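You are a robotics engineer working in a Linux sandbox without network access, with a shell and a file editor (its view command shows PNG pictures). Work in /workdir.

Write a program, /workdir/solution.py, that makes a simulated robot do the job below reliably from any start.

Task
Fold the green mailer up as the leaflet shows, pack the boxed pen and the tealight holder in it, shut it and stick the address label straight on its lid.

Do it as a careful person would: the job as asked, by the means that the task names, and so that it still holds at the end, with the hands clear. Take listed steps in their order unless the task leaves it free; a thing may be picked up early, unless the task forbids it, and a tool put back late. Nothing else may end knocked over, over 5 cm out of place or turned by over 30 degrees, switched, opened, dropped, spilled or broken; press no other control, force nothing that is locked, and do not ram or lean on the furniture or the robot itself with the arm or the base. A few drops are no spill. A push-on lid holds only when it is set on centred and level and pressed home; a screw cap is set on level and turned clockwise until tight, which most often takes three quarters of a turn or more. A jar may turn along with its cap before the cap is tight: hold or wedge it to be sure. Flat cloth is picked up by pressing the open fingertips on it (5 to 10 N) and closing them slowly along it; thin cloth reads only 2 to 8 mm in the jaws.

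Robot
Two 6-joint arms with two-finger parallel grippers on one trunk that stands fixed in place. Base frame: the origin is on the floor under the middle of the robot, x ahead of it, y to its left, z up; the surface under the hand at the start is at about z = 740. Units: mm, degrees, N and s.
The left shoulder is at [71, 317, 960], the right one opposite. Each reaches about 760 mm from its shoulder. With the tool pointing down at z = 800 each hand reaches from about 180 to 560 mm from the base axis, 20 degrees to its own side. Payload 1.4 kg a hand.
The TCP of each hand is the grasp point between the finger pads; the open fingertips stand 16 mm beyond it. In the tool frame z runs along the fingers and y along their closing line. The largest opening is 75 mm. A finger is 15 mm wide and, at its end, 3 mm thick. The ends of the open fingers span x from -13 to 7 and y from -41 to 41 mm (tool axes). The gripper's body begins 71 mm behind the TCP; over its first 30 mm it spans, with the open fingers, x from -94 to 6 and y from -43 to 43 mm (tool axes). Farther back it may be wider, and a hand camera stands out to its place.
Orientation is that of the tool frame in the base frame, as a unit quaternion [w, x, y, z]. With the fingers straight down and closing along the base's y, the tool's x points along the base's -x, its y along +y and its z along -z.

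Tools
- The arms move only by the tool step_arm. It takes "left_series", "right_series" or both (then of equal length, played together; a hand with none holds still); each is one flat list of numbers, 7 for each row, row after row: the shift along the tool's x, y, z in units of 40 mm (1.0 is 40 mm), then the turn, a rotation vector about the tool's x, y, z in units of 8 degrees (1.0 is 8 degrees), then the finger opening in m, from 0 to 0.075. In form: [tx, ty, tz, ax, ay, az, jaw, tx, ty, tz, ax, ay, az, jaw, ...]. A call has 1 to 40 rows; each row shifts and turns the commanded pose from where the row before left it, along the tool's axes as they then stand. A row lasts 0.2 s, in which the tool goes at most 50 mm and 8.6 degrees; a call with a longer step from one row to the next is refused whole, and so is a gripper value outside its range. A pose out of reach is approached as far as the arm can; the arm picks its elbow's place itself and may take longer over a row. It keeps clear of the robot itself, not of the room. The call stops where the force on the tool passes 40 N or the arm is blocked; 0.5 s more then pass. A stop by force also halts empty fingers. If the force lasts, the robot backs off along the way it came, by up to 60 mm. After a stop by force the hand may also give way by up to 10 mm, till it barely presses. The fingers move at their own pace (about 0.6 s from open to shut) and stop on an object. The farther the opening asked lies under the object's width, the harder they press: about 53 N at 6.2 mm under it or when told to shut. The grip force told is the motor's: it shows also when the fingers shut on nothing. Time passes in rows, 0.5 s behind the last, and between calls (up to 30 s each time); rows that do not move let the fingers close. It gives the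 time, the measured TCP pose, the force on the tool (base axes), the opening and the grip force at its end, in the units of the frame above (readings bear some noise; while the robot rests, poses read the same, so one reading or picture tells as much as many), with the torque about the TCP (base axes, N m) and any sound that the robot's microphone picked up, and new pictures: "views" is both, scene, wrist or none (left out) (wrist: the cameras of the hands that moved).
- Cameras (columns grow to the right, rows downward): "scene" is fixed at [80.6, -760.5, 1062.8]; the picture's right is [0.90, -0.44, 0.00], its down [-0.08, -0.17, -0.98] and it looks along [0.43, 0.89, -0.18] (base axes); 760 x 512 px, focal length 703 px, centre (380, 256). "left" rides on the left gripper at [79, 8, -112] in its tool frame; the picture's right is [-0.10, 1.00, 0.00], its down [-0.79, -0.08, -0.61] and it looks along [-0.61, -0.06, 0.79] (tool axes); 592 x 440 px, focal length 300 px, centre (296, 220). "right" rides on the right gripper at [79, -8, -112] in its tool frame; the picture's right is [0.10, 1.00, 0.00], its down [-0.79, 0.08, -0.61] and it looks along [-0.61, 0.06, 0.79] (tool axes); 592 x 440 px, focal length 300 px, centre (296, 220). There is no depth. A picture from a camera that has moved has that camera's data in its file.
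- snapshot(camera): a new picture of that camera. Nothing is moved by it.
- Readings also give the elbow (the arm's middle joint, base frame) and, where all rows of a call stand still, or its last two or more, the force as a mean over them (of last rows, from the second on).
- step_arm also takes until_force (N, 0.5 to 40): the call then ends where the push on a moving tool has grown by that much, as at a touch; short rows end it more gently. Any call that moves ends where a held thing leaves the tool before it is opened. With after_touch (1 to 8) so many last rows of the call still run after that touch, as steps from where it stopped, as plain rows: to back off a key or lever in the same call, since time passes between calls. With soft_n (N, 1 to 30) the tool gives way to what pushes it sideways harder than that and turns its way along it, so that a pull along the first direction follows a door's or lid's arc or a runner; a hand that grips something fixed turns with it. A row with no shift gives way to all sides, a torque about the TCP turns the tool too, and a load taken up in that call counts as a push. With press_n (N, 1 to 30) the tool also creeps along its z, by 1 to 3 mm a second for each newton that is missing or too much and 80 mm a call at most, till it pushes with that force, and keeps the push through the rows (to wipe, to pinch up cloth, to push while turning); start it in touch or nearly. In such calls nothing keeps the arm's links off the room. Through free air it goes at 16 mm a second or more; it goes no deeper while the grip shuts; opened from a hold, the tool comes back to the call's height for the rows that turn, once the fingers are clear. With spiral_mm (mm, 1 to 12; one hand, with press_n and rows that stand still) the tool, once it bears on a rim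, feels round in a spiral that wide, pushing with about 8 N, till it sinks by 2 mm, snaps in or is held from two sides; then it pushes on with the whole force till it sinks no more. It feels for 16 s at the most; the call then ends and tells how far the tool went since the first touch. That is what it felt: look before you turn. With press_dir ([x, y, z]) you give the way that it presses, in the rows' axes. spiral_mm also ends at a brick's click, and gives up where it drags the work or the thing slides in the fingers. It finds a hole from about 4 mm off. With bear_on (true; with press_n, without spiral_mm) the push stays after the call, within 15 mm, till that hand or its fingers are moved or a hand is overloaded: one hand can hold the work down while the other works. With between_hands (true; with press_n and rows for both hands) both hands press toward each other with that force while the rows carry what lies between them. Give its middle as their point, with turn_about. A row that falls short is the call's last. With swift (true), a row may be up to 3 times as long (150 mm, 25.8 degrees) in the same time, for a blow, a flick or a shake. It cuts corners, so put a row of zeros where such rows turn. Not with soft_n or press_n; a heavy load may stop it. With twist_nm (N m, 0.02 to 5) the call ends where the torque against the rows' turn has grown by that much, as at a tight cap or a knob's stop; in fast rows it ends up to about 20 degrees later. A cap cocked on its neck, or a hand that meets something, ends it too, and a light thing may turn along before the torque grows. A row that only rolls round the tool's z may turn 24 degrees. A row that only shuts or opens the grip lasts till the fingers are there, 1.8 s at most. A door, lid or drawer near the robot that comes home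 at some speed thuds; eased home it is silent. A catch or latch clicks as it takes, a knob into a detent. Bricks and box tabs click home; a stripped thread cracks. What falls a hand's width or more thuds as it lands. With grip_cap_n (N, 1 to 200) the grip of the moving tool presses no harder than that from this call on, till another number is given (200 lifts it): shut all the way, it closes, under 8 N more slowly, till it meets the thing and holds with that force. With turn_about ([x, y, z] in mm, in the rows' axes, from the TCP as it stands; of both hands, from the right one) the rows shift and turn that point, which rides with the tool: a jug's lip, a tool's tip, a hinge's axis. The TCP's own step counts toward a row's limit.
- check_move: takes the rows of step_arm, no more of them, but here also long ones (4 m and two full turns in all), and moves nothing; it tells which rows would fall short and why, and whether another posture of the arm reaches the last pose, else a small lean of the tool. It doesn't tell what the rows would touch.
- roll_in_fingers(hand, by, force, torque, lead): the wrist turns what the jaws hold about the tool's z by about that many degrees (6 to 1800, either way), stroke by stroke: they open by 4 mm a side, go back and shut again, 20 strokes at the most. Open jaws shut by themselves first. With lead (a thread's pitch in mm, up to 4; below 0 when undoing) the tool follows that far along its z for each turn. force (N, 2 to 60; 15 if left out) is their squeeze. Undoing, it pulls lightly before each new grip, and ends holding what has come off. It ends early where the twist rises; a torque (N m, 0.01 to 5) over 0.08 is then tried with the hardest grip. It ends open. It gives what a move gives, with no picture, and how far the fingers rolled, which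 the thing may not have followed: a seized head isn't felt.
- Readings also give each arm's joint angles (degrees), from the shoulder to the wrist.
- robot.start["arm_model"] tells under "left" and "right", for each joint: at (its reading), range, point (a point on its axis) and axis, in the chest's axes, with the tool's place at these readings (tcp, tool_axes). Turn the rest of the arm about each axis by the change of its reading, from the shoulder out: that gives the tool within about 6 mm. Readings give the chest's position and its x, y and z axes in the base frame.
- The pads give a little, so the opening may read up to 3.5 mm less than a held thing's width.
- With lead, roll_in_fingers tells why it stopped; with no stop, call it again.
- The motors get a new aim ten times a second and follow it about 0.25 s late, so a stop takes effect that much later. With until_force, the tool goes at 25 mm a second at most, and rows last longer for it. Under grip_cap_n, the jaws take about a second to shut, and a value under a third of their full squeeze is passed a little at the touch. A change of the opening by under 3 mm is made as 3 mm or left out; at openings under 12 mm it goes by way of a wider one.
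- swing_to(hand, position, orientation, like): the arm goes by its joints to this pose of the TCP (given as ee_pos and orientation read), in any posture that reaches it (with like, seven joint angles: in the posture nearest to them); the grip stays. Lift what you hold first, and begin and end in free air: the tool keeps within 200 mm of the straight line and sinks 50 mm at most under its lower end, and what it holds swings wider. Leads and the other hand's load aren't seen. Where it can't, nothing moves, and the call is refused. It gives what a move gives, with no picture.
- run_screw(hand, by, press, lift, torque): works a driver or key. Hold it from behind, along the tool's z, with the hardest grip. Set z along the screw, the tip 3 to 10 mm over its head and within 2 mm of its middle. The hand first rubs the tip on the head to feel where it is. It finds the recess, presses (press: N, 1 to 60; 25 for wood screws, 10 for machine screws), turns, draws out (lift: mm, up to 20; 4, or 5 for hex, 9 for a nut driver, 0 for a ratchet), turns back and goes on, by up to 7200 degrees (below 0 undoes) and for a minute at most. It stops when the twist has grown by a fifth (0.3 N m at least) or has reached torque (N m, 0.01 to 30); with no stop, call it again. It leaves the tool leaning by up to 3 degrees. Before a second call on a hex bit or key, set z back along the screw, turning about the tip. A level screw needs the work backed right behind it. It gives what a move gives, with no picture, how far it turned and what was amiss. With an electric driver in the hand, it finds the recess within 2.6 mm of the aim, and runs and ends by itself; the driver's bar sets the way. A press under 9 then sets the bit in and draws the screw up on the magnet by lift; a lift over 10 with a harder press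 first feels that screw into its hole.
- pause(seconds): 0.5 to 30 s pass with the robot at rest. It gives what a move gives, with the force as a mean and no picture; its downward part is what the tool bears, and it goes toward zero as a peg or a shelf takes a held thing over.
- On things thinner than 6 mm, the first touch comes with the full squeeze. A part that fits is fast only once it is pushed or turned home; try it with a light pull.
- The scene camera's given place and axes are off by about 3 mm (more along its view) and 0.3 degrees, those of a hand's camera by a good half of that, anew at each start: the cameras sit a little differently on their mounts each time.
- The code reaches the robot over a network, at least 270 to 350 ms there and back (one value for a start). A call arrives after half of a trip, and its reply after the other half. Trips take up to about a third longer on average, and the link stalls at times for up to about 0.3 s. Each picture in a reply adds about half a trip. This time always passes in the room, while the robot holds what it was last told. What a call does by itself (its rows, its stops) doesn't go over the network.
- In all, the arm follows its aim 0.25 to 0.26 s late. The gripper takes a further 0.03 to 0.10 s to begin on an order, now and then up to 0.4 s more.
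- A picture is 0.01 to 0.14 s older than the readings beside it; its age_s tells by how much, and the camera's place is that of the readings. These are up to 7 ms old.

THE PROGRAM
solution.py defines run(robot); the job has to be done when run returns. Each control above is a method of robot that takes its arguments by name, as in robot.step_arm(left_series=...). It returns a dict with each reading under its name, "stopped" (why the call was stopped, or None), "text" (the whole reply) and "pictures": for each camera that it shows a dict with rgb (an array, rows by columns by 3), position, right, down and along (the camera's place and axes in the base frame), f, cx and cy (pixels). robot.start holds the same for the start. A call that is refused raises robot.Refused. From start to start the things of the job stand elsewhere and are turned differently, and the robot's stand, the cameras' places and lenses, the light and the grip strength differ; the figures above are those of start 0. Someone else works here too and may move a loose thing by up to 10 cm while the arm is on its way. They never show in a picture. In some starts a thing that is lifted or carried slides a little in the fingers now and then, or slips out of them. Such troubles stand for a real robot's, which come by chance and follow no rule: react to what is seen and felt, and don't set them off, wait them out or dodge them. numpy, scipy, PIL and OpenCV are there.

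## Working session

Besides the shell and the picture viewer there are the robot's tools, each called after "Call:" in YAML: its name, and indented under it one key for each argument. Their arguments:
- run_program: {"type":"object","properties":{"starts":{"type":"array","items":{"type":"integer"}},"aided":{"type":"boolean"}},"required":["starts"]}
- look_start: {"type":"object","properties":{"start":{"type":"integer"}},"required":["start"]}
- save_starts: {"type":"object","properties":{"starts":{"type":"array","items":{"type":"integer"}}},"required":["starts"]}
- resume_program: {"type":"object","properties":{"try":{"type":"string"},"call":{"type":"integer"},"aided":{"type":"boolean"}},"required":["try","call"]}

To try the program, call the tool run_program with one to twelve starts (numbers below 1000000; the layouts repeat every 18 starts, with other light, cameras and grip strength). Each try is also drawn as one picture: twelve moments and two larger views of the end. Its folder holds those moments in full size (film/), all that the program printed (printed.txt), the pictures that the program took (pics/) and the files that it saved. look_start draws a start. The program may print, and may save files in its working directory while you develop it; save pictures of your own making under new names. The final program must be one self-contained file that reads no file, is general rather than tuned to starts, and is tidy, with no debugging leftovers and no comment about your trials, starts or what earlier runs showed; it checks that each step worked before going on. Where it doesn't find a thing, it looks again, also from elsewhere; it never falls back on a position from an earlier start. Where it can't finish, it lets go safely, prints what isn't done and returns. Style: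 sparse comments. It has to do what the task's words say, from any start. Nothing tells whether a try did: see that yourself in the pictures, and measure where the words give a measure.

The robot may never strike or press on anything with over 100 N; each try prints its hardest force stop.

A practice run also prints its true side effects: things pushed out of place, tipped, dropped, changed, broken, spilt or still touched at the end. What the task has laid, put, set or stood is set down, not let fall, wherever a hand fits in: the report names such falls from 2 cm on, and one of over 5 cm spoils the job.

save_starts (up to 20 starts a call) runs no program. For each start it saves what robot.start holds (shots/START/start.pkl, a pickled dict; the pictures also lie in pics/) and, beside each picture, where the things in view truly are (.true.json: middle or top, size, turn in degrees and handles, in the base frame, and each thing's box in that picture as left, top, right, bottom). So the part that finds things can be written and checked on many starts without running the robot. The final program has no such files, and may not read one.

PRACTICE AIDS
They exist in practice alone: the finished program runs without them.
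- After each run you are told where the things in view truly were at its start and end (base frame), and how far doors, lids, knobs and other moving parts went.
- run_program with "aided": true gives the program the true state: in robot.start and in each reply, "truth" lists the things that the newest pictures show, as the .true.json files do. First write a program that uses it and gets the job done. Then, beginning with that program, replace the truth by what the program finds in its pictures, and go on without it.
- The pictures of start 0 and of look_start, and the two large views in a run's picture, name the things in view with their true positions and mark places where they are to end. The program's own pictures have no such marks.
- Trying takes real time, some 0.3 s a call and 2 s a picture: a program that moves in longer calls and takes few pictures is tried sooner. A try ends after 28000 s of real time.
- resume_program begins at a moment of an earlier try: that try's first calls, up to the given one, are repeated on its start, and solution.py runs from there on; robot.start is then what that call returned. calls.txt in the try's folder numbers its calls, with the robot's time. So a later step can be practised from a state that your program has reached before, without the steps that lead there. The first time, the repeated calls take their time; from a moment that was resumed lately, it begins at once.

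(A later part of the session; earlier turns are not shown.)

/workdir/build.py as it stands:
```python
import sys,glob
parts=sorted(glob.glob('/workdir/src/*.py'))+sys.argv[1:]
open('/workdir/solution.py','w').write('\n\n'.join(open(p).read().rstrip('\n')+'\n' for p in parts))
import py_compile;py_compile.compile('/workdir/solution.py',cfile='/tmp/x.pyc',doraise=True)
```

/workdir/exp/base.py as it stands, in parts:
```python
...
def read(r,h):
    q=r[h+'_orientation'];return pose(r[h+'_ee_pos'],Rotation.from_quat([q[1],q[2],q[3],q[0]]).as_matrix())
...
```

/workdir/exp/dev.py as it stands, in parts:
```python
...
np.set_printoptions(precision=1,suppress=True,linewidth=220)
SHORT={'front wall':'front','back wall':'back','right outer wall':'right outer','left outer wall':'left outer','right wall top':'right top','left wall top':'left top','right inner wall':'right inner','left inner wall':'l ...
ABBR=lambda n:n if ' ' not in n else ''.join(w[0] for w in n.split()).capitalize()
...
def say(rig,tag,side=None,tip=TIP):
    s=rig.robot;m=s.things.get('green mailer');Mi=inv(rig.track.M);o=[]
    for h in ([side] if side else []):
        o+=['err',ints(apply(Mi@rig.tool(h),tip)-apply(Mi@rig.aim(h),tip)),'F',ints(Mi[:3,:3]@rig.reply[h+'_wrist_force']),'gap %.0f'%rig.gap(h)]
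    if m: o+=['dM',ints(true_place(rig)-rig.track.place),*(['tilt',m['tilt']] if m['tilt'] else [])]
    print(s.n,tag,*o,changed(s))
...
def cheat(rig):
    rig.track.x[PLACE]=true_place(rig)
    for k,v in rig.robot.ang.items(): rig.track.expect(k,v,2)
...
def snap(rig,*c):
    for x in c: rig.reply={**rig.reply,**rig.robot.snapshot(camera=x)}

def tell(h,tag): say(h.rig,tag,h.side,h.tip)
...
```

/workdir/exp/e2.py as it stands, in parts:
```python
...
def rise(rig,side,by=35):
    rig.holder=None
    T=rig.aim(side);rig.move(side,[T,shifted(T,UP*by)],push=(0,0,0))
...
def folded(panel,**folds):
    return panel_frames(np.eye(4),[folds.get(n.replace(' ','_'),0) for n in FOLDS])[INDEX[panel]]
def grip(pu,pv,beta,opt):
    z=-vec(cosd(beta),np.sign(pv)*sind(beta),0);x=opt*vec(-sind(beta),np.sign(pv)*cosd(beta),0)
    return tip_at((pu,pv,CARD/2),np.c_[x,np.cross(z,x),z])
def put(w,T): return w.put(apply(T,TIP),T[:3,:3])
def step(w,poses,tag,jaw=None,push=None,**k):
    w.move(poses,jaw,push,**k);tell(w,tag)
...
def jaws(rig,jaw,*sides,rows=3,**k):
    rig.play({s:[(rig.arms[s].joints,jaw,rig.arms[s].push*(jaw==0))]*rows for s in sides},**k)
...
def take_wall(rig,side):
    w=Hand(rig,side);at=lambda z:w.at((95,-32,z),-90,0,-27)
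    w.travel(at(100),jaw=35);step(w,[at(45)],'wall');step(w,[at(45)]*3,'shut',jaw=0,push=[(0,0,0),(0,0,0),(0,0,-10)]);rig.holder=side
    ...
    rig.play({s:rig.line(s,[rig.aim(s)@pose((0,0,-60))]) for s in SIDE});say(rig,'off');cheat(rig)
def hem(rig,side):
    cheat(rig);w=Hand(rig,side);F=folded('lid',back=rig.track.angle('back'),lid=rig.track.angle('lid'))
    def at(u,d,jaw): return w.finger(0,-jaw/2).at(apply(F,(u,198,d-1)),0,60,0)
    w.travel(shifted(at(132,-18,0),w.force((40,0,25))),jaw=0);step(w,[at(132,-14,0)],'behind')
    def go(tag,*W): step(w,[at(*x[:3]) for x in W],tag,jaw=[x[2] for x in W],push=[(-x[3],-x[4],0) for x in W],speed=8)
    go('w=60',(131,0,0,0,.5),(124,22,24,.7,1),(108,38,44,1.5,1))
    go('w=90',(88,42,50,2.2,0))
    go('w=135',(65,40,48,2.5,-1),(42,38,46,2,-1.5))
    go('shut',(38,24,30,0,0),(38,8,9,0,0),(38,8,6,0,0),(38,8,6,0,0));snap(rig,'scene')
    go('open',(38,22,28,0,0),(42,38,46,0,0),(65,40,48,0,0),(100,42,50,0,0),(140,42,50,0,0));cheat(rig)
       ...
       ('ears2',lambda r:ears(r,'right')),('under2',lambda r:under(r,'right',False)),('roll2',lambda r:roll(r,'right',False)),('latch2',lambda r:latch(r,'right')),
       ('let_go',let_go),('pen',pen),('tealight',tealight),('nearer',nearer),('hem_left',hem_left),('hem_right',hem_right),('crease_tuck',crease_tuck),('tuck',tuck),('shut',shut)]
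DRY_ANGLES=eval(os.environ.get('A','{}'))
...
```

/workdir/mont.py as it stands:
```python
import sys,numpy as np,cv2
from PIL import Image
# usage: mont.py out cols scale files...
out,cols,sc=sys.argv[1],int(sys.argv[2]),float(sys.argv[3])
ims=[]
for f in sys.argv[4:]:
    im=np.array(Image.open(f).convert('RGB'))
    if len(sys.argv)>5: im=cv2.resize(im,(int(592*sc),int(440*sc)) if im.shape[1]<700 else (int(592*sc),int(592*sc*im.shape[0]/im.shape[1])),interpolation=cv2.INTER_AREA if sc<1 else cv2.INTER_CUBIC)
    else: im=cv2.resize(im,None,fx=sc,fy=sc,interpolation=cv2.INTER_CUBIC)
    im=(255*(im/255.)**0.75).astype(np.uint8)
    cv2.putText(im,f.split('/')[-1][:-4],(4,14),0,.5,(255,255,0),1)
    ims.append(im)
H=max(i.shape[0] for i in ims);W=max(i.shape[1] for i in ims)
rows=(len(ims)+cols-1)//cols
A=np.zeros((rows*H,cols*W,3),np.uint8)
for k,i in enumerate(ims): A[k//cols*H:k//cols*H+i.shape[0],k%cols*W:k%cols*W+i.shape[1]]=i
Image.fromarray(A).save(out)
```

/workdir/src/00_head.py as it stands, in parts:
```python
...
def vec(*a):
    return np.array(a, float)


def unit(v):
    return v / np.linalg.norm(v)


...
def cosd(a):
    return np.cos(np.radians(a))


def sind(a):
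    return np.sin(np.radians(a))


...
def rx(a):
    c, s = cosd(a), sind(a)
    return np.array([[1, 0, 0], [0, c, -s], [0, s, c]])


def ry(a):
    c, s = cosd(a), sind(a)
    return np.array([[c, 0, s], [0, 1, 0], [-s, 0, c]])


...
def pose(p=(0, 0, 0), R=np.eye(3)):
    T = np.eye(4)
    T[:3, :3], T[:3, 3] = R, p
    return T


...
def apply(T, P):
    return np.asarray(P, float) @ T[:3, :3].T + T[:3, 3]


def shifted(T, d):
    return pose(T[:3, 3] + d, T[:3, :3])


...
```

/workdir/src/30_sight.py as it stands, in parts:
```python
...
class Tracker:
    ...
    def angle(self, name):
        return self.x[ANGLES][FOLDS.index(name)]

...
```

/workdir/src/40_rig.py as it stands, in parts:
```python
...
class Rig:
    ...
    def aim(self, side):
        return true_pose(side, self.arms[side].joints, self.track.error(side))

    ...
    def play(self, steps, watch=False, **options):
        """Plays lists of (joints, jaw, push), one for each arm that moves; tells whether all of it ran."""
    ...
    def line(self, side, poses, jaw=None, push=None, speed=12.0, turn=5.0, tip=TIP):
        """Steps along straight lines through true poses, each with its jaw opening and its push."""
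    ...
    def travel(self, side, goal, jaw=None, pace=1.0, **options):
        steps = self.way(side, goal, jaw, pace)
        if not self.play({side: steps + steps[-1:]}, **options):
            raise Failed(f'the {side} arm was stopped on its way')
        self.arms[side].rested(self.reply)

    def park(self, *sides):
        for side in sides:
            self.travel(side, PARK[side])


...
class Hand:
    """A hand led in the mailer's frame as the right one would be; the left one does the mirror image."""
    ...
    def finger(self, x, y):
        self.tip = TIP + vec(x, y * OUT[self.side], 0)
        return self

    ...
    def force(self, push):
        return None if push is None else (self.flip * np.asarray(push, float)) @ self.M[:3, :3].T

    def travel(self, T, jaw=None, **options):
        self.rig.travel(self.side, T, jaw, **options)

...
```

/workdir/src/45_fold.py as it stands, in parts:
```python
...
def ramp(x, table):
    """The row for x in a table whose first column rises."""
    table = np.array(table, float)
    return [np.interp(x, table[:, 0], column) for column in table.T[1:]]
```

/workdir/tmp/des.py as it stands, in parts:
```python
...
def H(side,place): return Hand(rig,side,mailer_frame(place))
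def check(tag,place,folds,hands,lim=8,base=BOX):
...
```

```bash
cd /workdir && python3 build.py exp/dev.py exp/e2.py && cat > tmp/d2.py <<'E'
exec(open('/workdir/tmp/des.py').read())
def at(w,L,t,up=0,wide=0,lean=-25,b=89,back=0):
    A=apply(folded('tuck',back=b,lid=L,tuck=t),(0,242.5+37,0));B=apply(folded('lid',back=b,lid=L),(0,242.5-35,0));y=unit(A-B)
    y=rx(max(0,62-L-t/2)+back)@y;jaw=(A-B)@y+wide;R=np.c_[vec(1,0,0),y,np.cross(vec(1,0,0),y)]@ry(lean)
    return w.finger(0,jaw/2).put(A-(up+2)*R[:,2],R),jaw
for place in ((400,0,-90),(370,0,-90),(370,-30,-105),(370,-30,-75)):
  for lean in (-25,-45):
    print(place,lean)
    for L,t,up in ((-5,58,35),(-5,58,0),(25,68,0),(50,64,0),(52,115,0),(68,110,0)):
        w=H('right',place);T,j=at(w,L,t,up,lean=lean)
        check('  L%d t%d z=%s jaw %.0f'%(L,t,T[:3,2].round(2),j),place,{'lid':L,'tuck':t,'left wing':93,'right wing':93},{'right':(T,j)},lim=0)
E
python3 tmp/d2.py
```

```text
(400, 0, -90) -25
  L-5 t58 z=[-0.4  0.4 -0.8] jaw 51 R ik-48(j4)
  L-5 t58 z=[-0.4  0.4 -0.8] jaw 51 R ik-39(j4) f+:tuck=-1
  L25 t68 z=[-0.4  0.4 -0.8] jaw 61 R ik-18(j4) f+:tuck=-0
  L50 t64 z=[-0.1  0.4 -0.9] jaw 62 R ik34 f+:tuck=-0 f-:lid=-0
  L52 t115 z=[ 0.3  0.4 -0.8] jaw 41 R ik61 f+:tuck=-0 f-:lid=-0
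  L68 t110 z=[ 0.5  0.4 -0.8] jaw 43 R ik46 f+:tuck=-0 f-:lid=-0
(400, 0, -90) -45
  L-5 t58 z=[-0.3  0.7 -0.6] jaw 51 R ik-20(j4)
  L-5 t58 z=[-0.3  0.7 -0.6] jaw 51 R ik-13(j4) f+:tuck=-0
  L25 t68 z=[-0.3  0.7 -0.6] jaw 61 R ik17 f+:tuck=-1
  L50 t64 z=[-0.1  0.7 -0.7] jaw 62 R ik47 f+:tuck=-1 f-:lid=-1
  L52 t115 z=[ 0.2  0.7 -0.7] jaw 41 R ik46 f+:tuck=-1 f-:lid=-1
  L68 t110 z=[ 0.4  0.7 -0.6] jaw 43 R ik32 f+:tuck=-1 f-:lid=-1
(370, 0, -90) -25
  L-5 t58 z=[-0.4  0.4 -0.8] jaw 51 R ik-35(j4)
  L-5 t58 z=[-0.4  0.4 -0.8] jaw 51 R ik-26(j4) f+:tuck=-1
  L25 t68 z=[-0.4  0.4 -0.8] jaw 61 R ik-4(j4) f+:tuck=-0
  L50 t64 z=[-0.1  0.4 -0.9] jaw 62 R ik39 f+:tuck=-0 f-:lid=-0
  L52 t115 z=[ 0.3  0.4 -0.8] jaw 41 R ik56 f+:tuck=-0 f-:lid=-0
  L68 t110 z=[ 0.5  0.4 -0.8] jaw 43 R ik42 f+:tuck=-0 f-:lid=-0
(370, 0, -90) -45
  L-5 t58 z=[-0.3  0.7 -0.6] jaw 51 R ik-18(j4)
  L-5 t58 z=[-0.3  0.7 -0.6] jaw 51 R ik-7(j4) f+:tuck=-0
  L25 t68 z=[-0.3  0.7 -0.6] jaw 61 R ik25 f+:tuck=-1
  L50 t64 z=[-0.1  0.7 -0.7] jaw 62 R ik48 f+:tuck=-1 f-:lid=-1
  L52 t115 z=[ 0.2  0.7 -0.7] jaw 41 R ik40 f+:tuck=-1 f-:lid=-1
  L68 t110 z=[ 0.4  0.7 -0.6] jaw 43 R ik27 f+:tuck=-1 f-:lid=-1
(370, -30, -105) -25
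  L-5 t58 z=[-0.3  0.5 -0.8] jaw 51 R ik-22(j4)
  L-5 t58 z=[-0.3  0.5 -0.8] jaw 51 R ik-18(j4) f+:tuck=-1
  L25 t68 z=[-0.3  0.5 -0.8] jaw 61 R ik15 f+:tuck=-0
  L50 t64 z=[-0.   0.4 -0.9] jaw 62 R ik47 f+:tuck=-0 f-:lid=-0
  L52 t115 z=[ 0.4  0.3 -0.8] jaw 41 R ik54 f+:tuck=-0 f-:lid=-0
  L68 t110 z=[ 0.6  0.3 -0.8] jaw 43 R ik43 f+:tuck=-0 f-:lid=-0
(370, -30, -105) -45
  L-5 t58 z=[-0.1  0.8 -0.6] jaw 51 R ik16
  L-5 t58 z=[-0.1  0.8 -0.6] jaw 51 R ik26 f+:tuck=-0
  L25 t68 z=[-0.1  0.8 -0.6] jaw 61 R ik38 f+:tuck=-1
  L50 t64 z=[ 0.1  0.7 -0.7] jaw 62 R ik52 f+:tuck=-1 f-:lid=-1
  L52 t115 z=[ 0.4  0.6 -0.7] jaw 41 R ik34 f+:tuck=-1 f-:lid=-1
  L68 t110 z=[ 0.6  0.6 -0.6] jaw 43 R ik25 f+:tuck=-1 f-:lid=-1
(370, -30, -75) -25
  L-5 t58 z=[-0.5  0.3 -0.8] jaw 51 R ik-46(j4)
  L-5 t58 z=[-0.5  0.3 -0.8] jaw 51 R ik-35(j4) f+:tuck=-1
  L25 t68 z=[-0.5  0.3 -0.8] jaw 61 R ik-27(j4) f+:tuck=-0
  L50 t64 z=[-0.2  0.4 -0.9] jaw 62 R ik29 f+:tuck=-0 f-:lid=-0
  L52 t115 z=[ 0.2  0.5 -0.8] jaw 41 R ik50 f+:tuck=-0 f-:lid=-0
  L68 t110 z=[ 0.4  0.5 -0.8] jaw 43 R ik32 f+:tuck=-0 f-:lid=-0
(370, -30, -75) -45
  L-5 t58 z=[-0.5  0.6 -0.6] jaw 51 R ik-32(j4)
  L-5 t58 z=[-0.5  0.6 -0.6] jaw 51 R ik-27(j4) f+:tuck=-0
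  L25 t68 z=[-0.5  0.6 -0.6] jaw 61 R ik-4(j4) f+:tuck=-1
  L50 t64 z=[-0.3  0.7 -0.7] jaw 62 R ik39 f+:tuck=-1 f-:lid=-1
  L52 t115 z=[ 0.1  0.8 -0.7] jaw 41 R ik43 f+:tuck=-1 f-:lid=-1
  L68 t110 z=[ 0.2  0.8 -0.6] jaw 43 R ik26 f+:tuck=-1 f-:lid=-1
```

```bash
cd /workdir && cat > tmp/d3.py <<'E'
exec(open('/workdir/tmp/des.py').read())
for place in ((400,0,-90),(370,-20,-100),(385,-30,-110)):
  for pu,pv,beta in ((52,279,58),(52,279,50),(45,283,50)):
    print(place,pu,pv,beta)
    G=grip(pu,pv,beta,-1)
    for t,L,away in ((0,0,55),(0,0,0),(70,0,0),(95,-16,0),(112,-28,0)):
        w=H('right',place);T=put(w,folded('tuck',back=89,lid=L,tuck=t)@G)@pose((0,0,-away))
        h=H('left',place)
        check('  L%d t%d'%(L,t),place,{'lid':L,'tuck':t,'left wing':93,'right wing':93},{'right':(T,3),'left':(h.at((50,-58,50),0,38,0),3)},lim=3)
E
python3 tmp/d3.py | sed 's/f[+-]:tuck=-\?[0-9]* //g; s/f[+-]:front=-\?[0-9]* //g'
```

```text
(400, 0, -90) 52 279 58
  L0 t0 R ik2(j4) L ik50 arms 145 motor-f+
  L0 t0 R ik16 L ik50 arms 103 motor-f+
  L0 t70 R ik26 L ik50 arms 54 body-f+
  L-16 t95 R ik19 L ik50 arms 44 f+-f+
  L-28 t112 R ik8(j4) f+:Rw=3 L ik50 arms 38 f+-f+
(400, 0, -90) 52 279 50
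  L0 t0 R ik11(j4) L ik50 arms 151 motor-f+
  L0 t0 R ik24 L ik50 arms 115 motor-f+
  L0 t70 R ik23 L ik50 arms 69 body-f+
  L-16 t95 R ik16 L ik50 arms 58 f+-f+
  L-28 t112 R ik6(j4) f+:Rw=-1 f-:Rw=2 L ik50 arms 53 f+-f+
(400, 0, -90) 45 283 50
  L0 t0 R ik10(j4) L ik50 arms 145 motor-f+
  L0 t0 R ik23 L ik50 arms 109 motor-f+
  L0 t70 R ik24 L ik50 arms 63 body-f+
  L-16 t95 R ik17 L ik50 arms 52 f--f+
  L-28 t112 R ik6(j4) f+:Rw=3 L ik50 arms 46 f+-f+
(370, -20, -100) 52 279 58
  L0 t0 R ik18 L ik52 arms 151 motor-f+
  L0 t0 R ik30 L ik52 arms 109 motor-f+
  L0 t70 R ik20 L ik52 arms 54 body-f+
  L-16 t95 R ik17 L ik52 arms 44 f+-f+
  L-28 t112 R ik2(j4) f+:Rw=3 L ik52 arms 38 f+-f+
(370, -20, -100) 52 279 50
  L0 t0 R ik25 L ik52 arms 157 motor-f+
  L0 t0 R ik38 L ik52 arms 117 body-f+
  L0 t70 R ik16 L ik52 arms 69 body-f+
  L-16 t95 R ik12(j4) L ik52 arms 58 f+-f+
  L-28 t112 R ik-2(j4) f+:Rw=-1 f-:Rw=2 L ik52 arms 53 f+-f+
(370, -20, -100) 45 283 50
  L0 t0 R ik25 L ik52 arms 151 motor-f+
  L0 t0 R ik37 L ik52 arms 114 body-f+
  L0 t70 R ik17 L ik52 arms 63 body-f+
  L-16 t95 R ik13(j4) L ik52 arms 52 f--f+
  L-28 t112 R ik-1(j4) f+:Rw=3 L ik52 arms 46 f+-f+
(385, -30, -110) 52 279 58
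  L0 t0 R ik23 L ik42 arms 159 body-f+
  L0 t0 R ik35 L ik42 arms 116 body-f+
  L0 t70 R ik24 L ik42 arms 54 body-f+
  L-16 t95 R ik20 L ik42 arms 44 f+-f+
  L-28 t112 R ik5(j4) f+:Rw=3 L ik42 arms 38 f+-f+
(385, -30, -110) 52 279 50
  L0 t0 R ik33 L ik42 arms 161 body-f+
  L0 t0 R ik44 L ik42 arms 117 body-f+
  L0 t70 R ik18 L ik42 arms 69 body-f+
  L-16 t95 R ik14(j4) L ik42 arms 58 f+-f+
  L-28 t112 R ik-1(j4) f+:Rw=-1 f-:Rw=2 L ik42 arms 53 f+-f+
(385, -30, -110) 45 283 50
  L0 t0 R ik32 L ik42 arms 159 body-f+
  L0 t0 R ik44 L ik42 arms 114 body-f+
  L0 t70 R ik20 L ik42 arms 63 body-f+
  L-16 t95 R ik15(j4) L ik42 arms 52 f--f+
  L-28 t112 R ik0(j4) f+:Rw=3 L ik42 arms 46 f+-f+
```

```bash
cd /workdir && cat > tmp/d3.py <<'E'
exec(open('/workdir/tmp/des.py').read())
for place in ((400,0,-90),(385,0,-80)):
  for pu,pv,beta,opt in ((52,279,45,-1),(52,279,30,-1),(50,285,15,-1),(50,280,30,1),(50,280,10,1)):
    print(place,pu,pv,beta,opt)
    G=grip(pu,pv,beta,opt)
    for t,L,away in ((0,0,55),(70,0,0),(112,-10,0),(112,-28,0)):
        w=H('left',place);T=put(w,folded('tuck',back=89,lid=L,tuck=t)@G)@pose((0,0,-away))
        h=H('right',place)
        check('  L%d t%d'%(L,t),place,{'lid':L,'tuck':t},{'left':(T,3),'right':(h.at((95,-32,45),-90,0,-27),3)},lim=3)
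E
python3 tmp/d3.py | sed 's/f[+-]:tuck=-\?[0-9]* //g; s/f[+-]:R[a-z]*=-\?[0-9]* //g'
```

```text
(400, 0, -90) 52 279 45 -1
  L0 t0 L ik15 R ik51 arms 128 f--motor
  L0 t70 L ik22 R ik51 arms 66 f+-motor
  L-10 t112 L ik-29(j4) R ik51 arms 86 f--body
  L-28 t112 L ik5(j4) R ik51 arms 66 f+-motor
(400, 0, -90) 52 279 30 -1
  L0 t0 L ik27 R ik51 arms 136 f--motor
  L0 t70 L ik23 R ik51 arms 86 f+-motor
  L-10 t112 L ik-25(j4) R ik51 arms 103 f+-body
  L-28 t112 L ik5(j4) R ik51 arms 94 f+-motor
(400, 0, -90) 50 285 15 -1
  L0 t0 L ik14(j5) R ik51 arms 140 f--motor
  L0 t70 L ik21 R ik51 arms 85 f+-motor
  L-10 t112 L ik-17(j4) R ik51 arms 100 f+-body
  L-28 t112 L ik7(j4) R ik51 arms 114 f--body
(400, 0, -90) 50 280 30 1
  L0 t0 L ik22 R ik51 arms 134 f+-motor
  L0 t70 L ik21 R ik51 arms 87 f--motor
  L-10 t112 L ik-11(j4) f+:Lw=0 R ik51 arms 101 f--body
  L-28 t112 L ik14(j4) f+:Lw=0 R ik51 arms 116 f+-body
(400, 0, -90) 50 280 10 1
  L0 t0 L ik8(j5) R ik51 arms 142 f+-motor
  L0 t70 L ik17 f+:Lw=-1 body:Lw=-2 R ik51 arms 88 f--motor
  L-10 t112 L ik5(j4) f+:Lw=-0 body:Lw=-7 R ik51 arms 102 f--body
  L-28 t112 L ik16 f+:Lw=-0 body:Lw=-7 R ik51 arms 117 f+-body
(385, 0, -80) 52 279 45 -1
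  L0 t0 L ik31 R ik49 arms 135 f--motor
  L0 t70 L ik19 R ik49 arms 79 f+-motor
  L-10 t112 L ik-34(j4) R ik49 arms 86 f--body
  L-28 t112 L ik0(j4) R ik49 arms 79 f+-motor
(385, 0, -80) 52 279 30 -1
  L0 t0 L ik33 R ik49 arms 144 f--motor
  L0 t70 L ik15 R ik49 arms 97 f+-motor
  L-10 t112 L ik-32(j4) R ik49 arms 103 f+-body
  L-28 t112 L ik-3(j4) R ik49 arms 107 f+-motor
(385, 0, -80) 50 285 15 -1
  L0 t0 L ik18 R ik49 arms 149 f--motor
  L0 t70 L ik13(j4) R ik49 arms 95 f+-motor
  L-10 t112 L ik-25(j4) R ik49 arms 100 f+-body
  L-28 t112 L ik-3(j4) R ik49 arms 114 f--body
(385, 0, -80) 50 280 30 1
  L0 t0 L ik4(j6) R ik49 arms 142 f+-motor
  L0 t70 L ik17 R ik49 arms 96 f--motor
  L-10 t112 L ik-20(j4) f+:Lw=0 R ik49 arms 101 f--body
  L-28 t112 L ik4(j4) f+:Lw=0 R ik49 arms 116 f+-body
(385, 0, -80) 50 280 10 1
  L0 t0 L ik-19(j6) R ik49 arms 151 f+-motor
  L0 t70 L ik12(j4) f+:Lw=-1 body:Lw=-2 R ik49 arms 98 f--motor
  L-10 t112 L ik-3(j4) f+:Lw=-0 body:Lw=-7 R ik49 arms 102 f--body
  L-28 t112 L ik10(j4) f+:Lw=-0 body:Lw=-7 R ik49 arms 117 f+-body
```

```bash
cd /workdir && cat > tmp/d4.py <<'E'
exec(open('/workdir/tmp/des.py').read())
W={'left wing':93,'right wing':93}
for place in ((400,0,-90),(420,10,-90)):
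  print(place)
  for L,r in ((0,108),(30,95),(60,85),(88,80)):
    h=H('left',place);out=np.interp(L,(0,60),(55,35))
    T=h.at(apply(folded('lid',back=89,lid=L),(20,128+r,-4)),0,out,np.interp(L,(0,30,88),(14,0,-10)))
    check(' lower L%d'%L,place,{'lid':L,**W},{'left':(T,0)},lim=3)
  for cam,out,back in ((0,25,-35),(0,35,-30),(-45,20,-35),(-90,10,-35)):
    print(' A',cam,out,back)
    for L,t in ((45,0),(88,0),(86,45),(70,85),(50,115),(64,112)):
        w=H('right',place);h=H('left',place)
        T=w.at(apply(folded('tuck',back=89,lid=L,tuck=t),(0,242.5+45,-3)),cam,out,back)
        B=h.at(apply(folded('lid',back=89,lid=L),(0,128+15,-3)),0,35,0)
        check('  L%d t%d'%(L,t),place,{'lid':L,'tuck':t,**W},{'right':(T,0),'left':(B,0)},lim=3)
E
python3 tmp/d4.py
```

```text
(400, 0, -90)
 lower L0 L ik20 f-:tuck=-1 f-:lid=1
 lower L30 L ik49 f+:lid=2 f-:lid=-1 body:tuck=-1
 lower L60 L ik62 f+:lid=1 f-:lid=-0
 lower L88 L ik57 f+:lid=1 f-:lid=0
 A 0 25 -35
  L45 t0 R ik55 f+:tuck=-1 f-:tuck=2 L ik46 f+:lid=1 f-:lid=-1 arms 50 body-f-
  L88 t0 R ik37 f+:tuck=-1 f-:tuck=1 L ik50 f+:lid=-0 f-:lid=-0 arms 111 body-body
  L86 t45 R ik36 f+:tuck=1 f-:tuck=1 L ik50 f+:lid=-0 f-:lid=-0 arms 107 body-body
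  L70 t85 R ik40 f+:tuck=2 f-:tuck=0 L ik48 f+:lid=0 f-:lid=-1 arms 87 body-body
  L50 t115 R ik45 f+:tuck=2 f-:tuck=0 L ik46 f+:lid=1 f-:lid=-1 arms 60 body-body
  L64 t112 R ik43 f+:tuck=2 f-:tuck=0 L ik48 f+:lid=0 f-:lid=-1 arms 68 body-body
 A 0 35 -30
  L45 t0 R ik50 f+:tuck=-1 f-:tuck=1 L ik46 f+:lid=1 f-:lid=-1 arms 50 body-f-
  L88 t0 R ik31 f+:tuck=-1 f-:tuck=0 L ik50 f+:lid=-0 f-:lid=-0 arms 104 body-body
  L86 t45 R ik30 f+:tuck=0 f-:tuck=-0 L ik50 f+:lid=-0 f-:lid=-0 arms 100 body-body
  L70 t85 R ik34 f+:tuck=1 f-:tuck=-1 L ik48 f+:lid=0 f-:lid=-1 arms 80 body-body
  L50 t115 R ik40 f+:tuck=2 f-:tuck=-1 L ik46 f+:lid=1 f-:lid=-1 arms 53 body-body
  L64 t112 R ik37 f+:tuck=2 f-:tuck=-0 L ik48 f+:lid=0 f-:lid=-1 arms 61 body-body
 A -45 20 -35
  L45 t0 R ik63 f+:tuck=-1 f-:tuck=-1 L ik46 f+:lid=1 f-:lid=-1 arms 47 body-f-
  L88 t0 R ik43 f+:tuck=-1 f-:tuck=-1 L ik50 f+:lid=-0 f-:lid=-0 arms 71 body-body
  L86 t45 R ik41 f+:tuck=3 f-:tuck=2 L ik50 f+:lid=-0 f-:lid=-0 arms 63 body-body
  L70 t85 R ik45 f+:tuck=2 f-:tuck=1 L ik48 f+:lid=0 f-:lid=-1 arms 44 body-body
  L50 t115 R ik52 f+:tuck=1 f-:tuck=-0 L ik46 f+:lid=1 f-:lid=-1 arms 28 body-body
  L64 t112 R ik49 f+:tuck=1 f-:tuck=-1 L ik48 f+:lid=0 f-:lid=-1 arms 25 body-body
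 A -90 10 -35
  L45 t0 R ik56 f+:tuck=-1 f-:tuck=-1 L ik46 f+:lid=1 f-:lid=-1 arms 42 fore-motor
  L88 t0 R ik47 f+:tuck=-0 f-:tuck=-1 L ik50 f+:lid=-0 f-:lid=-0 arms 64 body-f+
  L86 t45 R ik46 f+:tuck=3 f-:tuck=2 L ik50 f+:lid=-0 f-:lid=-0 arms 59 body-f+
  L70 t85 R ik50 f+:tuck=1 f-:tuck=0 L ik48 f+:lid=0 f-:lid=-1 arms 38 body-f+
  L50 t115 R ik57 f+:tuck=-0 f-:tuck=-1 L ik46 f+:lid=1 f-:lid=-1 arms 13 body-f+
  L64 t112 R ik53 f+:tuck=-1 f+:lid=2 f-:tuck=-1 f-:lid=2 L ik48 f+:lid=0 f-:lid=-1 arms 19 body-f+
(420, 10, -90)
 lower L0 L ik10(j4) f-:tuck=-1 f-:lid=1
 lower L30 L ik48 f+:lid=2 f-:lid=-1 body:tuck=-1
 lower L60 L ik60 f+:lid=1 f-:lid=-0
 lower L88 L ik60 f+:lid=1 f-:lid=0
 A 0 25 -35
  L45 t0 R ik60 f+:tuck=-1 f-:tuck=2 L ik39 f+:lid=1 f-:lid=-1 arms 50 body-f-
  L88 t0 R ik42 f+:tuck=-1 f-:tuck=1 L ik43 f+:lid=-0 f-:lid=-0 arms 111 body-body
  L86 t45 R ik41 f+:tuck=1 f-:tuck=1 L ik43 f+:lid=-0 f-:lid=-0 arms 107 body-body
  L70 t85 R ik44 f+:tuck=2 f-:tuck=0 L ik41 f+:lid=0 f-:lid=-1 arms 87 body-body
  L50 t115 R ik50 f+:tuck=2 f-:tuck=0 L ik39 f+:lid=1 f-:lid=-1 arms 60 body-body
  L64 t112 R ik47 f+:tuck=2 f-:tuck=0 L ik41 f+:lid=0 f-:lid=-1 arms 68 body-body
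 A 0 35 -30
  L45 t0 R ik55 f+:tuck=-1 f-:tuck=1 L ik39 f+:lid=1 f-:lid=-1 arms 50 body-f-
  L88 t0 R ik35 f+:tuck=-1 f-:tuck=0 L ik43 f+:lid=-0 f-:lid=-0 arms 104 body-body
  L86 t45 R ik35 f+:tuck=0 f-:tuck=-0 L ik43 f+:lid=-0 f-:lid=-0 arms 100 body-body
  L70 t85 R ik39 f+:tuck=1 f-:tuck=-1 L ik41 f+:lid=0 f-:lid=-1 arms 80 body-body
  L50 t115 R ik45 f+:tuck=2 f-:tuck=-1 L ik39 f+:lid=1 f-:lid=-1 arms 53 body-body
  L64 t112 R ik42 f+:tuck=2 f-:tuck=-0 L ik41 f+:lid=0 f-:lid=-1 arms 61 body-body
 A -45 20 -35
  L45 t0 R ik65 f+:tuck=-1 f-:tuck=-1 L ik39 f+:lid=1 f-:lid=-1 arms 47 body-f-
  L88 t0 R ik47 f+:tuck=-1 f-:tuck=-1 L ik43 f+:lid=-0 f-:lid=-0 arms 71 body-body
  L86 t45 R ik46 f+:tuck=3 f-:tuck=2 L ik43 f+:lid=-0 f-:lid=-0 arms 63 body-body
  L70 t85 R ik50 f+:tuck=2 f-:tuck=1 L ik41 f+:lid=0 f-:lid=-1 arms 44 body-body
  L50 t115 R ik57 f+:tuck=1 f-:tuck=-0 L ik39 f+:lid=1 f-:lid=-1 arms 28 body-body
  L64 t112 R ik54 f+:tuck=1 f-:tuck=-1 L ik41 f+:lid=0 f-:lid=-1 arms 25 body-body
 A -90 10 -35
  L45 t0 R ik56 f+:tuck=-1 f-:tuck=-1 L ik39 f+:lid=1 f-:lid=-1 arms 40 fore-motor
  L88 t0 R ik52 f+:tuck=-0 f-:tuck=-1 L ik43 f+:lid=-0 f-:lid=-0 arms 64 body-f+
  L86 t45 R ik51 f+:tuck=3 f-:tuck=2 L ik43 f+:lid=-0 f-:lid=-0 arms 59 body-f+
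  L70 t85 R ik55 f+:tuck=1 f-:tuck=0 L ik41 f+:lid=0 f-:lid=-1 arms 38 body-f+
  L50 t115 R ik62 f+:tuck=-0 f-:tuck=-1 L ik39 f+:lid=1 f-:lid=-1 arms 13 body-f+
  L64 t112 R ik59 f+:tuck=-1 f+:lid=2 f-:tuck=-1 f-:lid=2 L ik41 f+:lid=0 f-:lid=-1 arms 19 body-f+
```

```bash
cd /workdir && python3 - <<'E'
s=open('exp/e2.py').read()
a=s.index('def hem(rig,side):');b=s.index("STEPS=[")
new='''def hem_pose(rig,side):
    w=Hand(rig,side);F=folded('lid',back=rig.track.angle('back'),lid=rig.track.angle('lid'))
    return w,lambda u,d,jaw:w.finger(0,-jaw/2).at(apply(F,(u,198,d-1)),0,60,0)
def hem(rig,side):
    cheat(rig);w,at=hem_pose(rig,side)
    w.travel(shifted(at(132,-18,0),w.force((40,0,25))),jaw=0);step(w,[at(132,-14,0)],'behind')
    def go(tag,*W): step(w,[at(*x[:3]) for x in W],tag,jaw=[x[2] for x in W],push=[(-x[3],-x[4],0) for x in W],speed=8)
    go('w=60',(131,0,0,0,.5),(124,22,24,.7,1),(108,38,44,1.5,1))
    go('w=90',(88,42,50,2.2,0))
    go('w=135',(65,40,48,2.5,-1),(42,38,46,2,-1.5))
    go('shut',(38,24,30,0,0),(38,8,9,0,0),(38,7,0,0,0),(38,7,0,0,0));snap(rig,'scene');cheat(rig)
def unhem(rig,side):
    w,at=hem_pose(rig,side);W=((38,16,22),(38,16,22),(80,20,28),(130,20,28))
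    step(w,[at(*x) for x in W],'open',jaw=[x[2] for x in W],push=(0,0,0),views='scene');cheat(rig)
def unhand(rig,*sides,by=60):
    rig.holder=None if rig.holder in sides else rig.holder
    jaws(rig,30,*sides);rig.play({s:rig.line(s,[rig.aim(s)@pose((0,0,-by))]) for s in sides});say(rig,'off');cheat(rig)
def hem_left(rig):
    take_wall(rig,'right');hem(rig,'left')
def hem_right(rig):
    unhand(rig,'right');rig.holder='left';hem(rig,'right');rig.holder=None;unhem(rig,'right');unhem(rig,'left')
def lower(rig):
    cheat(rig);w=Hand(rig,'left');b=rig.track.angle('back');L0=rig.track.angle('lid')
    def at(L,gap=3):
        r,out,back=ramp(L,[(0,112,58,14),(30,98,55,0),(60,88,45,-8),(88,80,35,-10)])
        return w.at(apply(folded('lid',back=b,lid=L),(55,128+r,-gap)),0,out,back)
    def push(L):
        F=folded('lid',back=b,lid=L);return min(10*(L-L0),4*L+230)/95*(F[:3,2]-.7*F[:3,1])
    w.travel(at(L0,25),jaw=0)
    for A in ((L0,10,20,30),(45,60),(75,88)): step(w,[at(L) for L in A],'L=%d'%A[-1],push=[push(L) for L in A],speed=8)
    snap(rig,'scene');step(w,[at(65),at(45,10),at(40,30)],'off',push=(0,0,0),views='scene');cheat(rig)
def tuck(rig):
    cheat(rig);w=Hand(rig,'right');h=Hand(rig,'left');b=rig.track.angle('back');L0=rig.track.angle('lid');r=45
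    B=lambda L,gap=3:h.at(apply(folded('lid',back=b,lid=L),(0,128+15,-gap)),0,35,0)
    A=lambda L,t,gap=3:w.at(apply(folded('tuck',back=b,lid=L,tuck=t),(0,242.5+r,-gap)),0,25,-35)
    h.travel(B(L0,25),jaw=0);w.travel(A(L0,0,25),jaw=0)
    step(h,[B(L0),B(L0+5)],'on',push=[(0,0,0),(0,-3,-12)],speed=8)
    def push(L,t,ML):
        F=folded('tuck',back=b,lid=L,tuck=t);N=min(10*t,4*t+230)/r;f=np.clip((N*(r+114.5*cosd(t))-ML)/(114.5*sind(t)+1),-.9*N,.9*N)
        return .85*(N*F[:3,2]-f*F[:3,1])
    def go(*W):
        P=[push(*x) for x in W]
        steps={'right':w.steps([A(*x[:2]) for x in W],push=P,speed=8)}
        steps['left']=h.steps([B(x[0]) for x in W],push=[(0,-.6*p[1],-20) for p in P])
        n=max(map(len,steps.values()));steps={k:[s[int(round(i))] for i in np.linspace(0,len(s)-1,n)] for k,s in steps.items()}
        rig.play(steps,views='scene');tell(w,'L,t=%d,%d'%W[-1][:2])
    go((L0,0,0),(70,5,100),(87,15,300))
    go((86,30,400),(84,45,300))
    go((78,65,100),(68,85,0))
    go((56,103,-150),(50,115,-200))
    go((56,115,-100),(64,112,0))
    step(w,[A(64,100,6),A(64,100,25)],'off',push=(0,0,0),views='scene');cheat(rig)
def shut(rig):
    cheat(rig);w=Hand(rig,'right');b=rig.track.angle('back');L0=rig.track.angle('lid')
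    at=lambda L,up=0:w.at(apply(folded('lid',back=b,lid=L),(0,225,-up)),0,25,-25)
    w.travel(at(L0,25),jaw=0);step(w,[at(L0,3),at(80),at(86)],'down',push=[(0,0,0),(0,0,-8),(0,0,-12)],speed=6)
    step(w,[at(92)]*2,'home',push=(0,0,-20));rise(rig,'left');step(w,[at(90),at(90,50)],'off',push=(0,0,0));rig.park('right','left');snap(rig,'scene');say(rig,'end');print(rig.robot.ang)
'''
s=s[:a]+new+s[b:]
s=s.replace("('crease_tuck',crease_tuck),","('lower',lower),")
open('exp/e2.py','w').write(s)
E
python3 build.py exp/dev.py exp/e2.py && A="{'back':88,'front':88}" python3 dry.py hem_left 387,2,-89
```

```text
{'front': 150, 'back': 150, 'lid': 150, 'tuck': 150, 'right front ear': 150, 'right back ear': 150, 'right outer': 150, 'right top': 150, 'right inner': 150, 'right wing': 150, 'left front ear': 150, 'left back ear': 150, 'left outer': 150, 'left top': 150, 'left inner': 150, 'left wing': 150}
(387, 2, -89) hem_left 26 (32s); hem_right 10 (38s); lower 4 (14s); tuck 28 (36s); shut 26 (25s)
```

Call:
resume_program:
  try: "060_start3"
  call: 166
  aided: true

```text
start 3: the program ran to its end; ended at 468 s after 28 calls; force stops 1, the hardest at 40 N; side effects: ml box lid is still touched; ml box right dust is still touched; ml box left dust is still touched; ml box flap is still touched; picture: runs/064_start3/film.png
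truly, at the start (base frame, mm): green mailer middle [384.0, -3.0, 741.0], turned -75.0 degrees; boxed pen middle [456.0, 402.0, 758.0], turned -58.0 degrees; green mailer inside top [387.0, -2.0, 743.0], turned -75.0 degrees; tealight holder middle [388.0, 339.0, 759.0], turned -60.0 degrees; address label middle [360.0, -433.0, 815.0], turned -111.0 degrees; green mailer right front ear middle [326.0, -144.0, 741.0], turned to -0.0 degrees (shut 90.0, open 0.0); green mailer front wall middle [294.0, -27.0, 741.0], turned to 0.0 degrees (shut 90.0, open 0.0); green mailer right outer wall middle [418.0, -131.0, 741.0], turned to -0.0 degrees (shut 90.0, open 0.0); green mailer left inner wall middle [330.0, 198.0, 741.0], turned to 0.0 degrees (shut 90.0, open 0.0); green mailer left wall top middle [339.0, 162.0, 741.0], turned to 0.0 degrees (shut 90.0, open 0.0); green mailer right wall top middle [428.0, -168.0, 741.0], turned to 0.0 degrees (shut 90.0, open 0.0); green mailer left outer wall middle [349.0, 126.0, 741.0], turned to -0.0 degrees (shut 90.0, open 0.0); green mailer right inner wall middle [437.0, -204.0, 741.0], turned to 0.0 degrees (shut 90.0, open 0.0); green mailer left back ear middle [441.0, 138.0, 741.0], turned to 0.0 degrees (shut 90.0, open 0.0); green mailer left front ear middle [263.0, 91.0, 741.0], turned to -0.0 degrees (shut 90.0, open 0.0); green mailer right back ear middle [504.0, -96.0, 741.0], turned to 0.0 degrees (shut 90.0, open 0.0)
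truly, at the end (base frame, mm): green mailer middle [397.0, -94.0, 742.0], turned -92.0 degrees; boxed pen middle [427.0, -102.0, 753.0], turned -86.0 degrees; tealight holder middle [377.0, -99.0, 753.0], turned -90.0 degrees; address label middle [360.0, -433.0, 815.0], turned -111.0 degrees; green mailer right lid wing middle [441.0, -161.0, 868.0], turned to 150.1 degrees (shut 90.0, open 0.0); green mailer left lid wing middle [450.0, 15.0, 869.0], turned to 21.6 degrees (shut 90.0, open 0.0); green mailer lid middle [456.0, -97.0, 868.0], turned to -0.7 degrees (shut 90.0, open 0.0); green mailer tuck flap middle [457.0, -97.0, 956.0], turned to -1.3 degrees (shut 90.0, open 0.0); green mailer right wall top middle [393.0, -190.0, 811.0], turned to 82.1 degrees (shut 90.0, open 0.0); green mailer left wall top middle [400.0, 1.0, 812.0], turned to 78.2 degrees (shut 90.0, open 0.0); green mailer right inner wall middle [394.0, -186.0, 777.0], turned to 97.3 degrees (shut 90.0, open 0.0); green mailer back wall middle [455.0, -96.0, 776.0], turned to 90.2 degrees (shut 90.0, open 0.0); green mailer right outer wall middle [393.0, -193.0, 776.0], turned to 89.6 degrees (shut 90.0, open 0.0); green mailer left outer wall middle [400.0, 4.0, 777.0], turned to 89.7 degrees (shut 90.0, open 0.0); green mailer left inner wall middle [400.0, -3.0, 778.0], turned to 101.1 degrees (shut 90.0, open 0.0); green mailer left front ear middle [367.0, 2.0, 775.0], turned to 89.5 degrees (shut 90.0, open 0.0)
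truly, parts that move: green mailer right front ear turns from 90 (shut) to 0 (open) degrees: -0 at the start, -0 to 90 on the way, 89.5 at the end; green mailer front wall turns from 90 (shut) to 0 (open) degrees: 0 at the start, 0 to 89.3 on the way, 89.3 at the end; green mailer right outer wall turns from 90 (shut) to 0 (open) degrees: -0 at the start, -0 to 90.3 on the way, 89.6 at the end; green mailer left inner wall turns from 90 (shut) to 0 (open) degrees: 0 at the start, 0 to 101.1 on the way, 101.1 at the end; green mailer left wall top turns from 90 (shut) to 0 (open) degrees: 0 at the start, 0 to 79.5 on the way, 78.2 at the end; green mailer right wall top turns from 90 (shut) to 0 (open) degrees: 0 at the start, 0 to 82.4 on the way, 82.1 at the end; green mailer left outer wall turns from 90 (shut) to 0 (open) degrees: -0 at the start, -0 to 90.2 on the way, 89.7 at the end; green mailer right inner wall turns from 90 (shut) to 0 (open) degrees: 0 at the start, 0 to 98.2 on the way, 97.3 at the end
resume 402.1_[3 off 0.2
168 wall err 0,-2,-1 F 0,1,1 gap 35 dM -1,6,0 Rfe=89 front=89 Ro=89 Li=100 Lt=78 Rt=81 Lo=89 Ri=98 Lbe=89 Lfe=89 Rbe=89 back=89
169 shut err -1,-2,-2 F -2,3,12 gap 9 dM -2,4,1 
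171 behind err 0,0,1 F -2,3,0 gap 0 dM 0,0,0 
172 w=60 err -1,2,0 F -1,-1,-2 gap 44 dM -2,1,1 tilt 1 Lw=45 lid=3
173 w=90 err -7,11,2 F -4,4,0 gap 50 dM -1,0,1 tilt 1 Lw=54 lid=7
174 w=135 err -5,22,7 F -3,-3,0 gap 47 dM 0,-1,0 tilt 1 Lw=27 lid=8
175 shut err 0,2,3 F 0,-2,1 gap 2 dM 0,-1,0 Lw=9 back=90 lid=0
== hem_left done: call 176 t 426
178 off dM -1,0,0 
180 behind err -1,0,1 F 1,4,1 gap 0 dM 0,0,0 
181 w=60 err 1,5,0 F 1,8,-2 gap 44 dM -6,-1,-2 Lw=11 Rw=48
182 w=90 err 7,6,-2 F 4,3,0 gap 50 dM -6,-1,-1 Rw=77
183 w=135 err 0,2,1 F 1,2,0 gap 47 dM -4,-2,-1 Lw=10 Rw=152
184 shut err -6,-17,0 F -1,-7,0 gap 0 dM 13,4,4 Lw=7 Rw=145 tuck=-3
186 open err 0,0,1 F -2,-6,-1 gap 28 dM 2,1,-2 Lw=8 lid=1 Rw=85 tuck=-1
187 open err -1,0,1 F 2,-2,0 gap 28 dM -14,2,5 Lw=18
== hem_right done: call 187 t 453
189 L=30 err 3,-7,1 F 0,6,1 gap 2 dM -26,-80,12 tilt 4 Lw=-11 lid=0 Rw=140
190 L=60 err 18,2,22 F -4,0,8 gap 2 dM -15,-107,19 Lw=-16 lid=8 Rw=160
191 L=88 err 37,22,57 F -12,-6,19 gap 2 dM 3,-123,16 tilt 1 Lw=-11 lid=14 Rw=165 tuck=-3
193 off err -5,-7,-9 F -2,-6,-2 gap 2 dM -14,-75,9 tilt 3 Lw=-6 lid=-3 Rw=139 tuck=-1
== lower done: call 193 t 466
   ! 194 stopped in row 4 (left hand): the force on the tool passed its limit at 40 N (the readings are from after the stop); the commanded FL [7.1, -1.3, 0.0] FR [8.5, -4.0, -0.6] stops so far: 1, the hardest at 40 N
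ERROR Failed('the left arm was stopped on its way') tuck:1263 travel:830 travel:797
```

```bash
cd /workdir && ls runs/064_start3/pics | head -30 && python3 mont.py /tmp/m.png 2 1 $(ls runs/064_start3/pics/*scene.png | head -4)
```

```text
226_scene.json
226_scene.png
235_scene.json
235_scene.png
236_scene.json
236_scene.png
237_scene.json
237_scene.png
242_scene.json
242_scene.png
243_scene.json
243_scene.png
```

View /tmp/m.png

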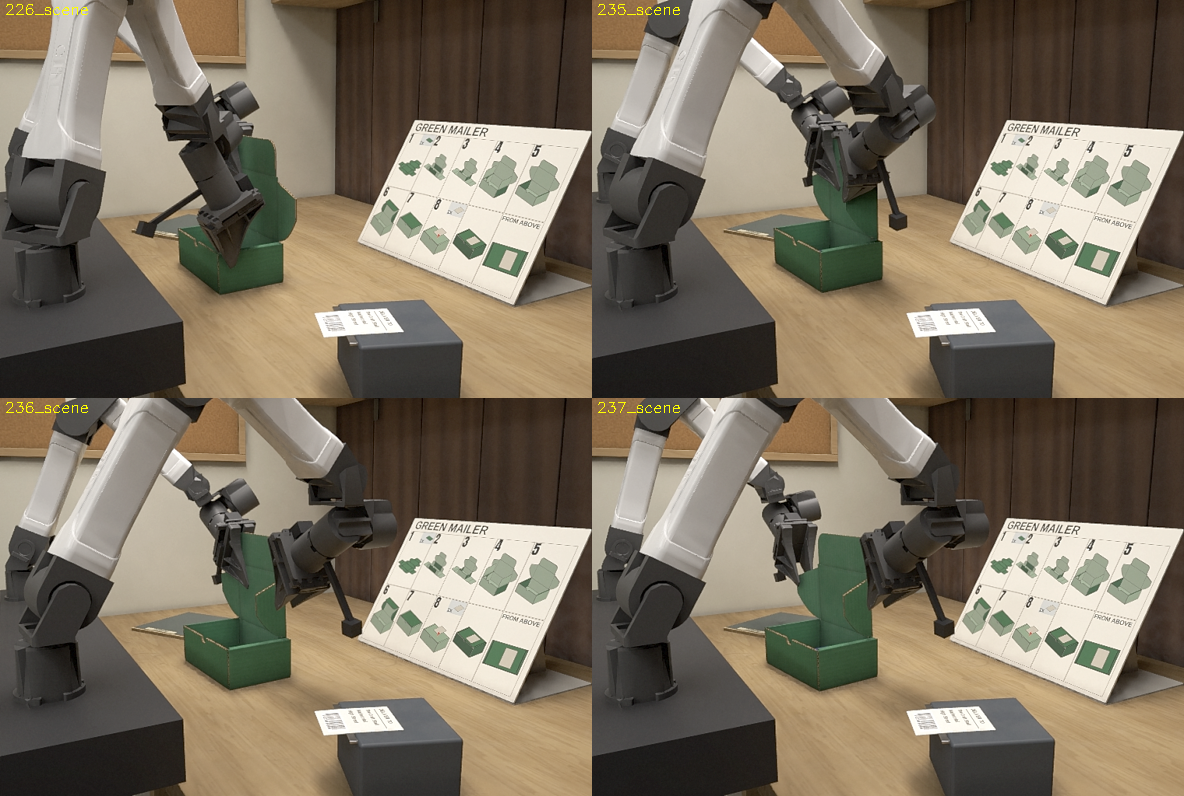

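```bash
cd /workdir && sed -i 's/w.finger(0,-jaw\/2).at(apply(F,(u,198,d-1)),0,60,0)/w.finger(0,jaw\/2).at(apply(F,(u,198,d-1)),0,60,0)/' exp/e2.py && python3 build.py exp/dev.py exp/e2.py && cat > tmp/d5.py <<'E'
exec(open('/workdir/tmp/des.py').read())
place=(388,0,-90);F=folded('lid',back=89,lid=0)
for u,d,jaw,wg in ((132,-14,0,0),(124,22,24,30),(108,38,44,60),(88,42,50,90),(65,40,48,120),(42,38,46,140),(38,8,9,170)):
    w=H('left',place);T=w.finger(0,jaw/2).at(apply(F,(u,198,d-1)),0,60,0)
    check('u%d'%u,place,{'left wing':wg},{'left':(T,jaw)},lim=6)
E
python3 tmp/d5.py
```

```text
u132 L ik28
u124 L ik29 f-:Lw=-1
u108 L ik29 f-:Lw=-1
u88 L ik30 f-:Lw=0
u65 L ik31 f-:Lw=-1
u42 L ik33 f-:Lw=-1 body:tuck=5
u38 L ik33 f+:tuck=0 f+:lid=1 f-:Lw=-1 f-:lid=4 body:tuck=1
```

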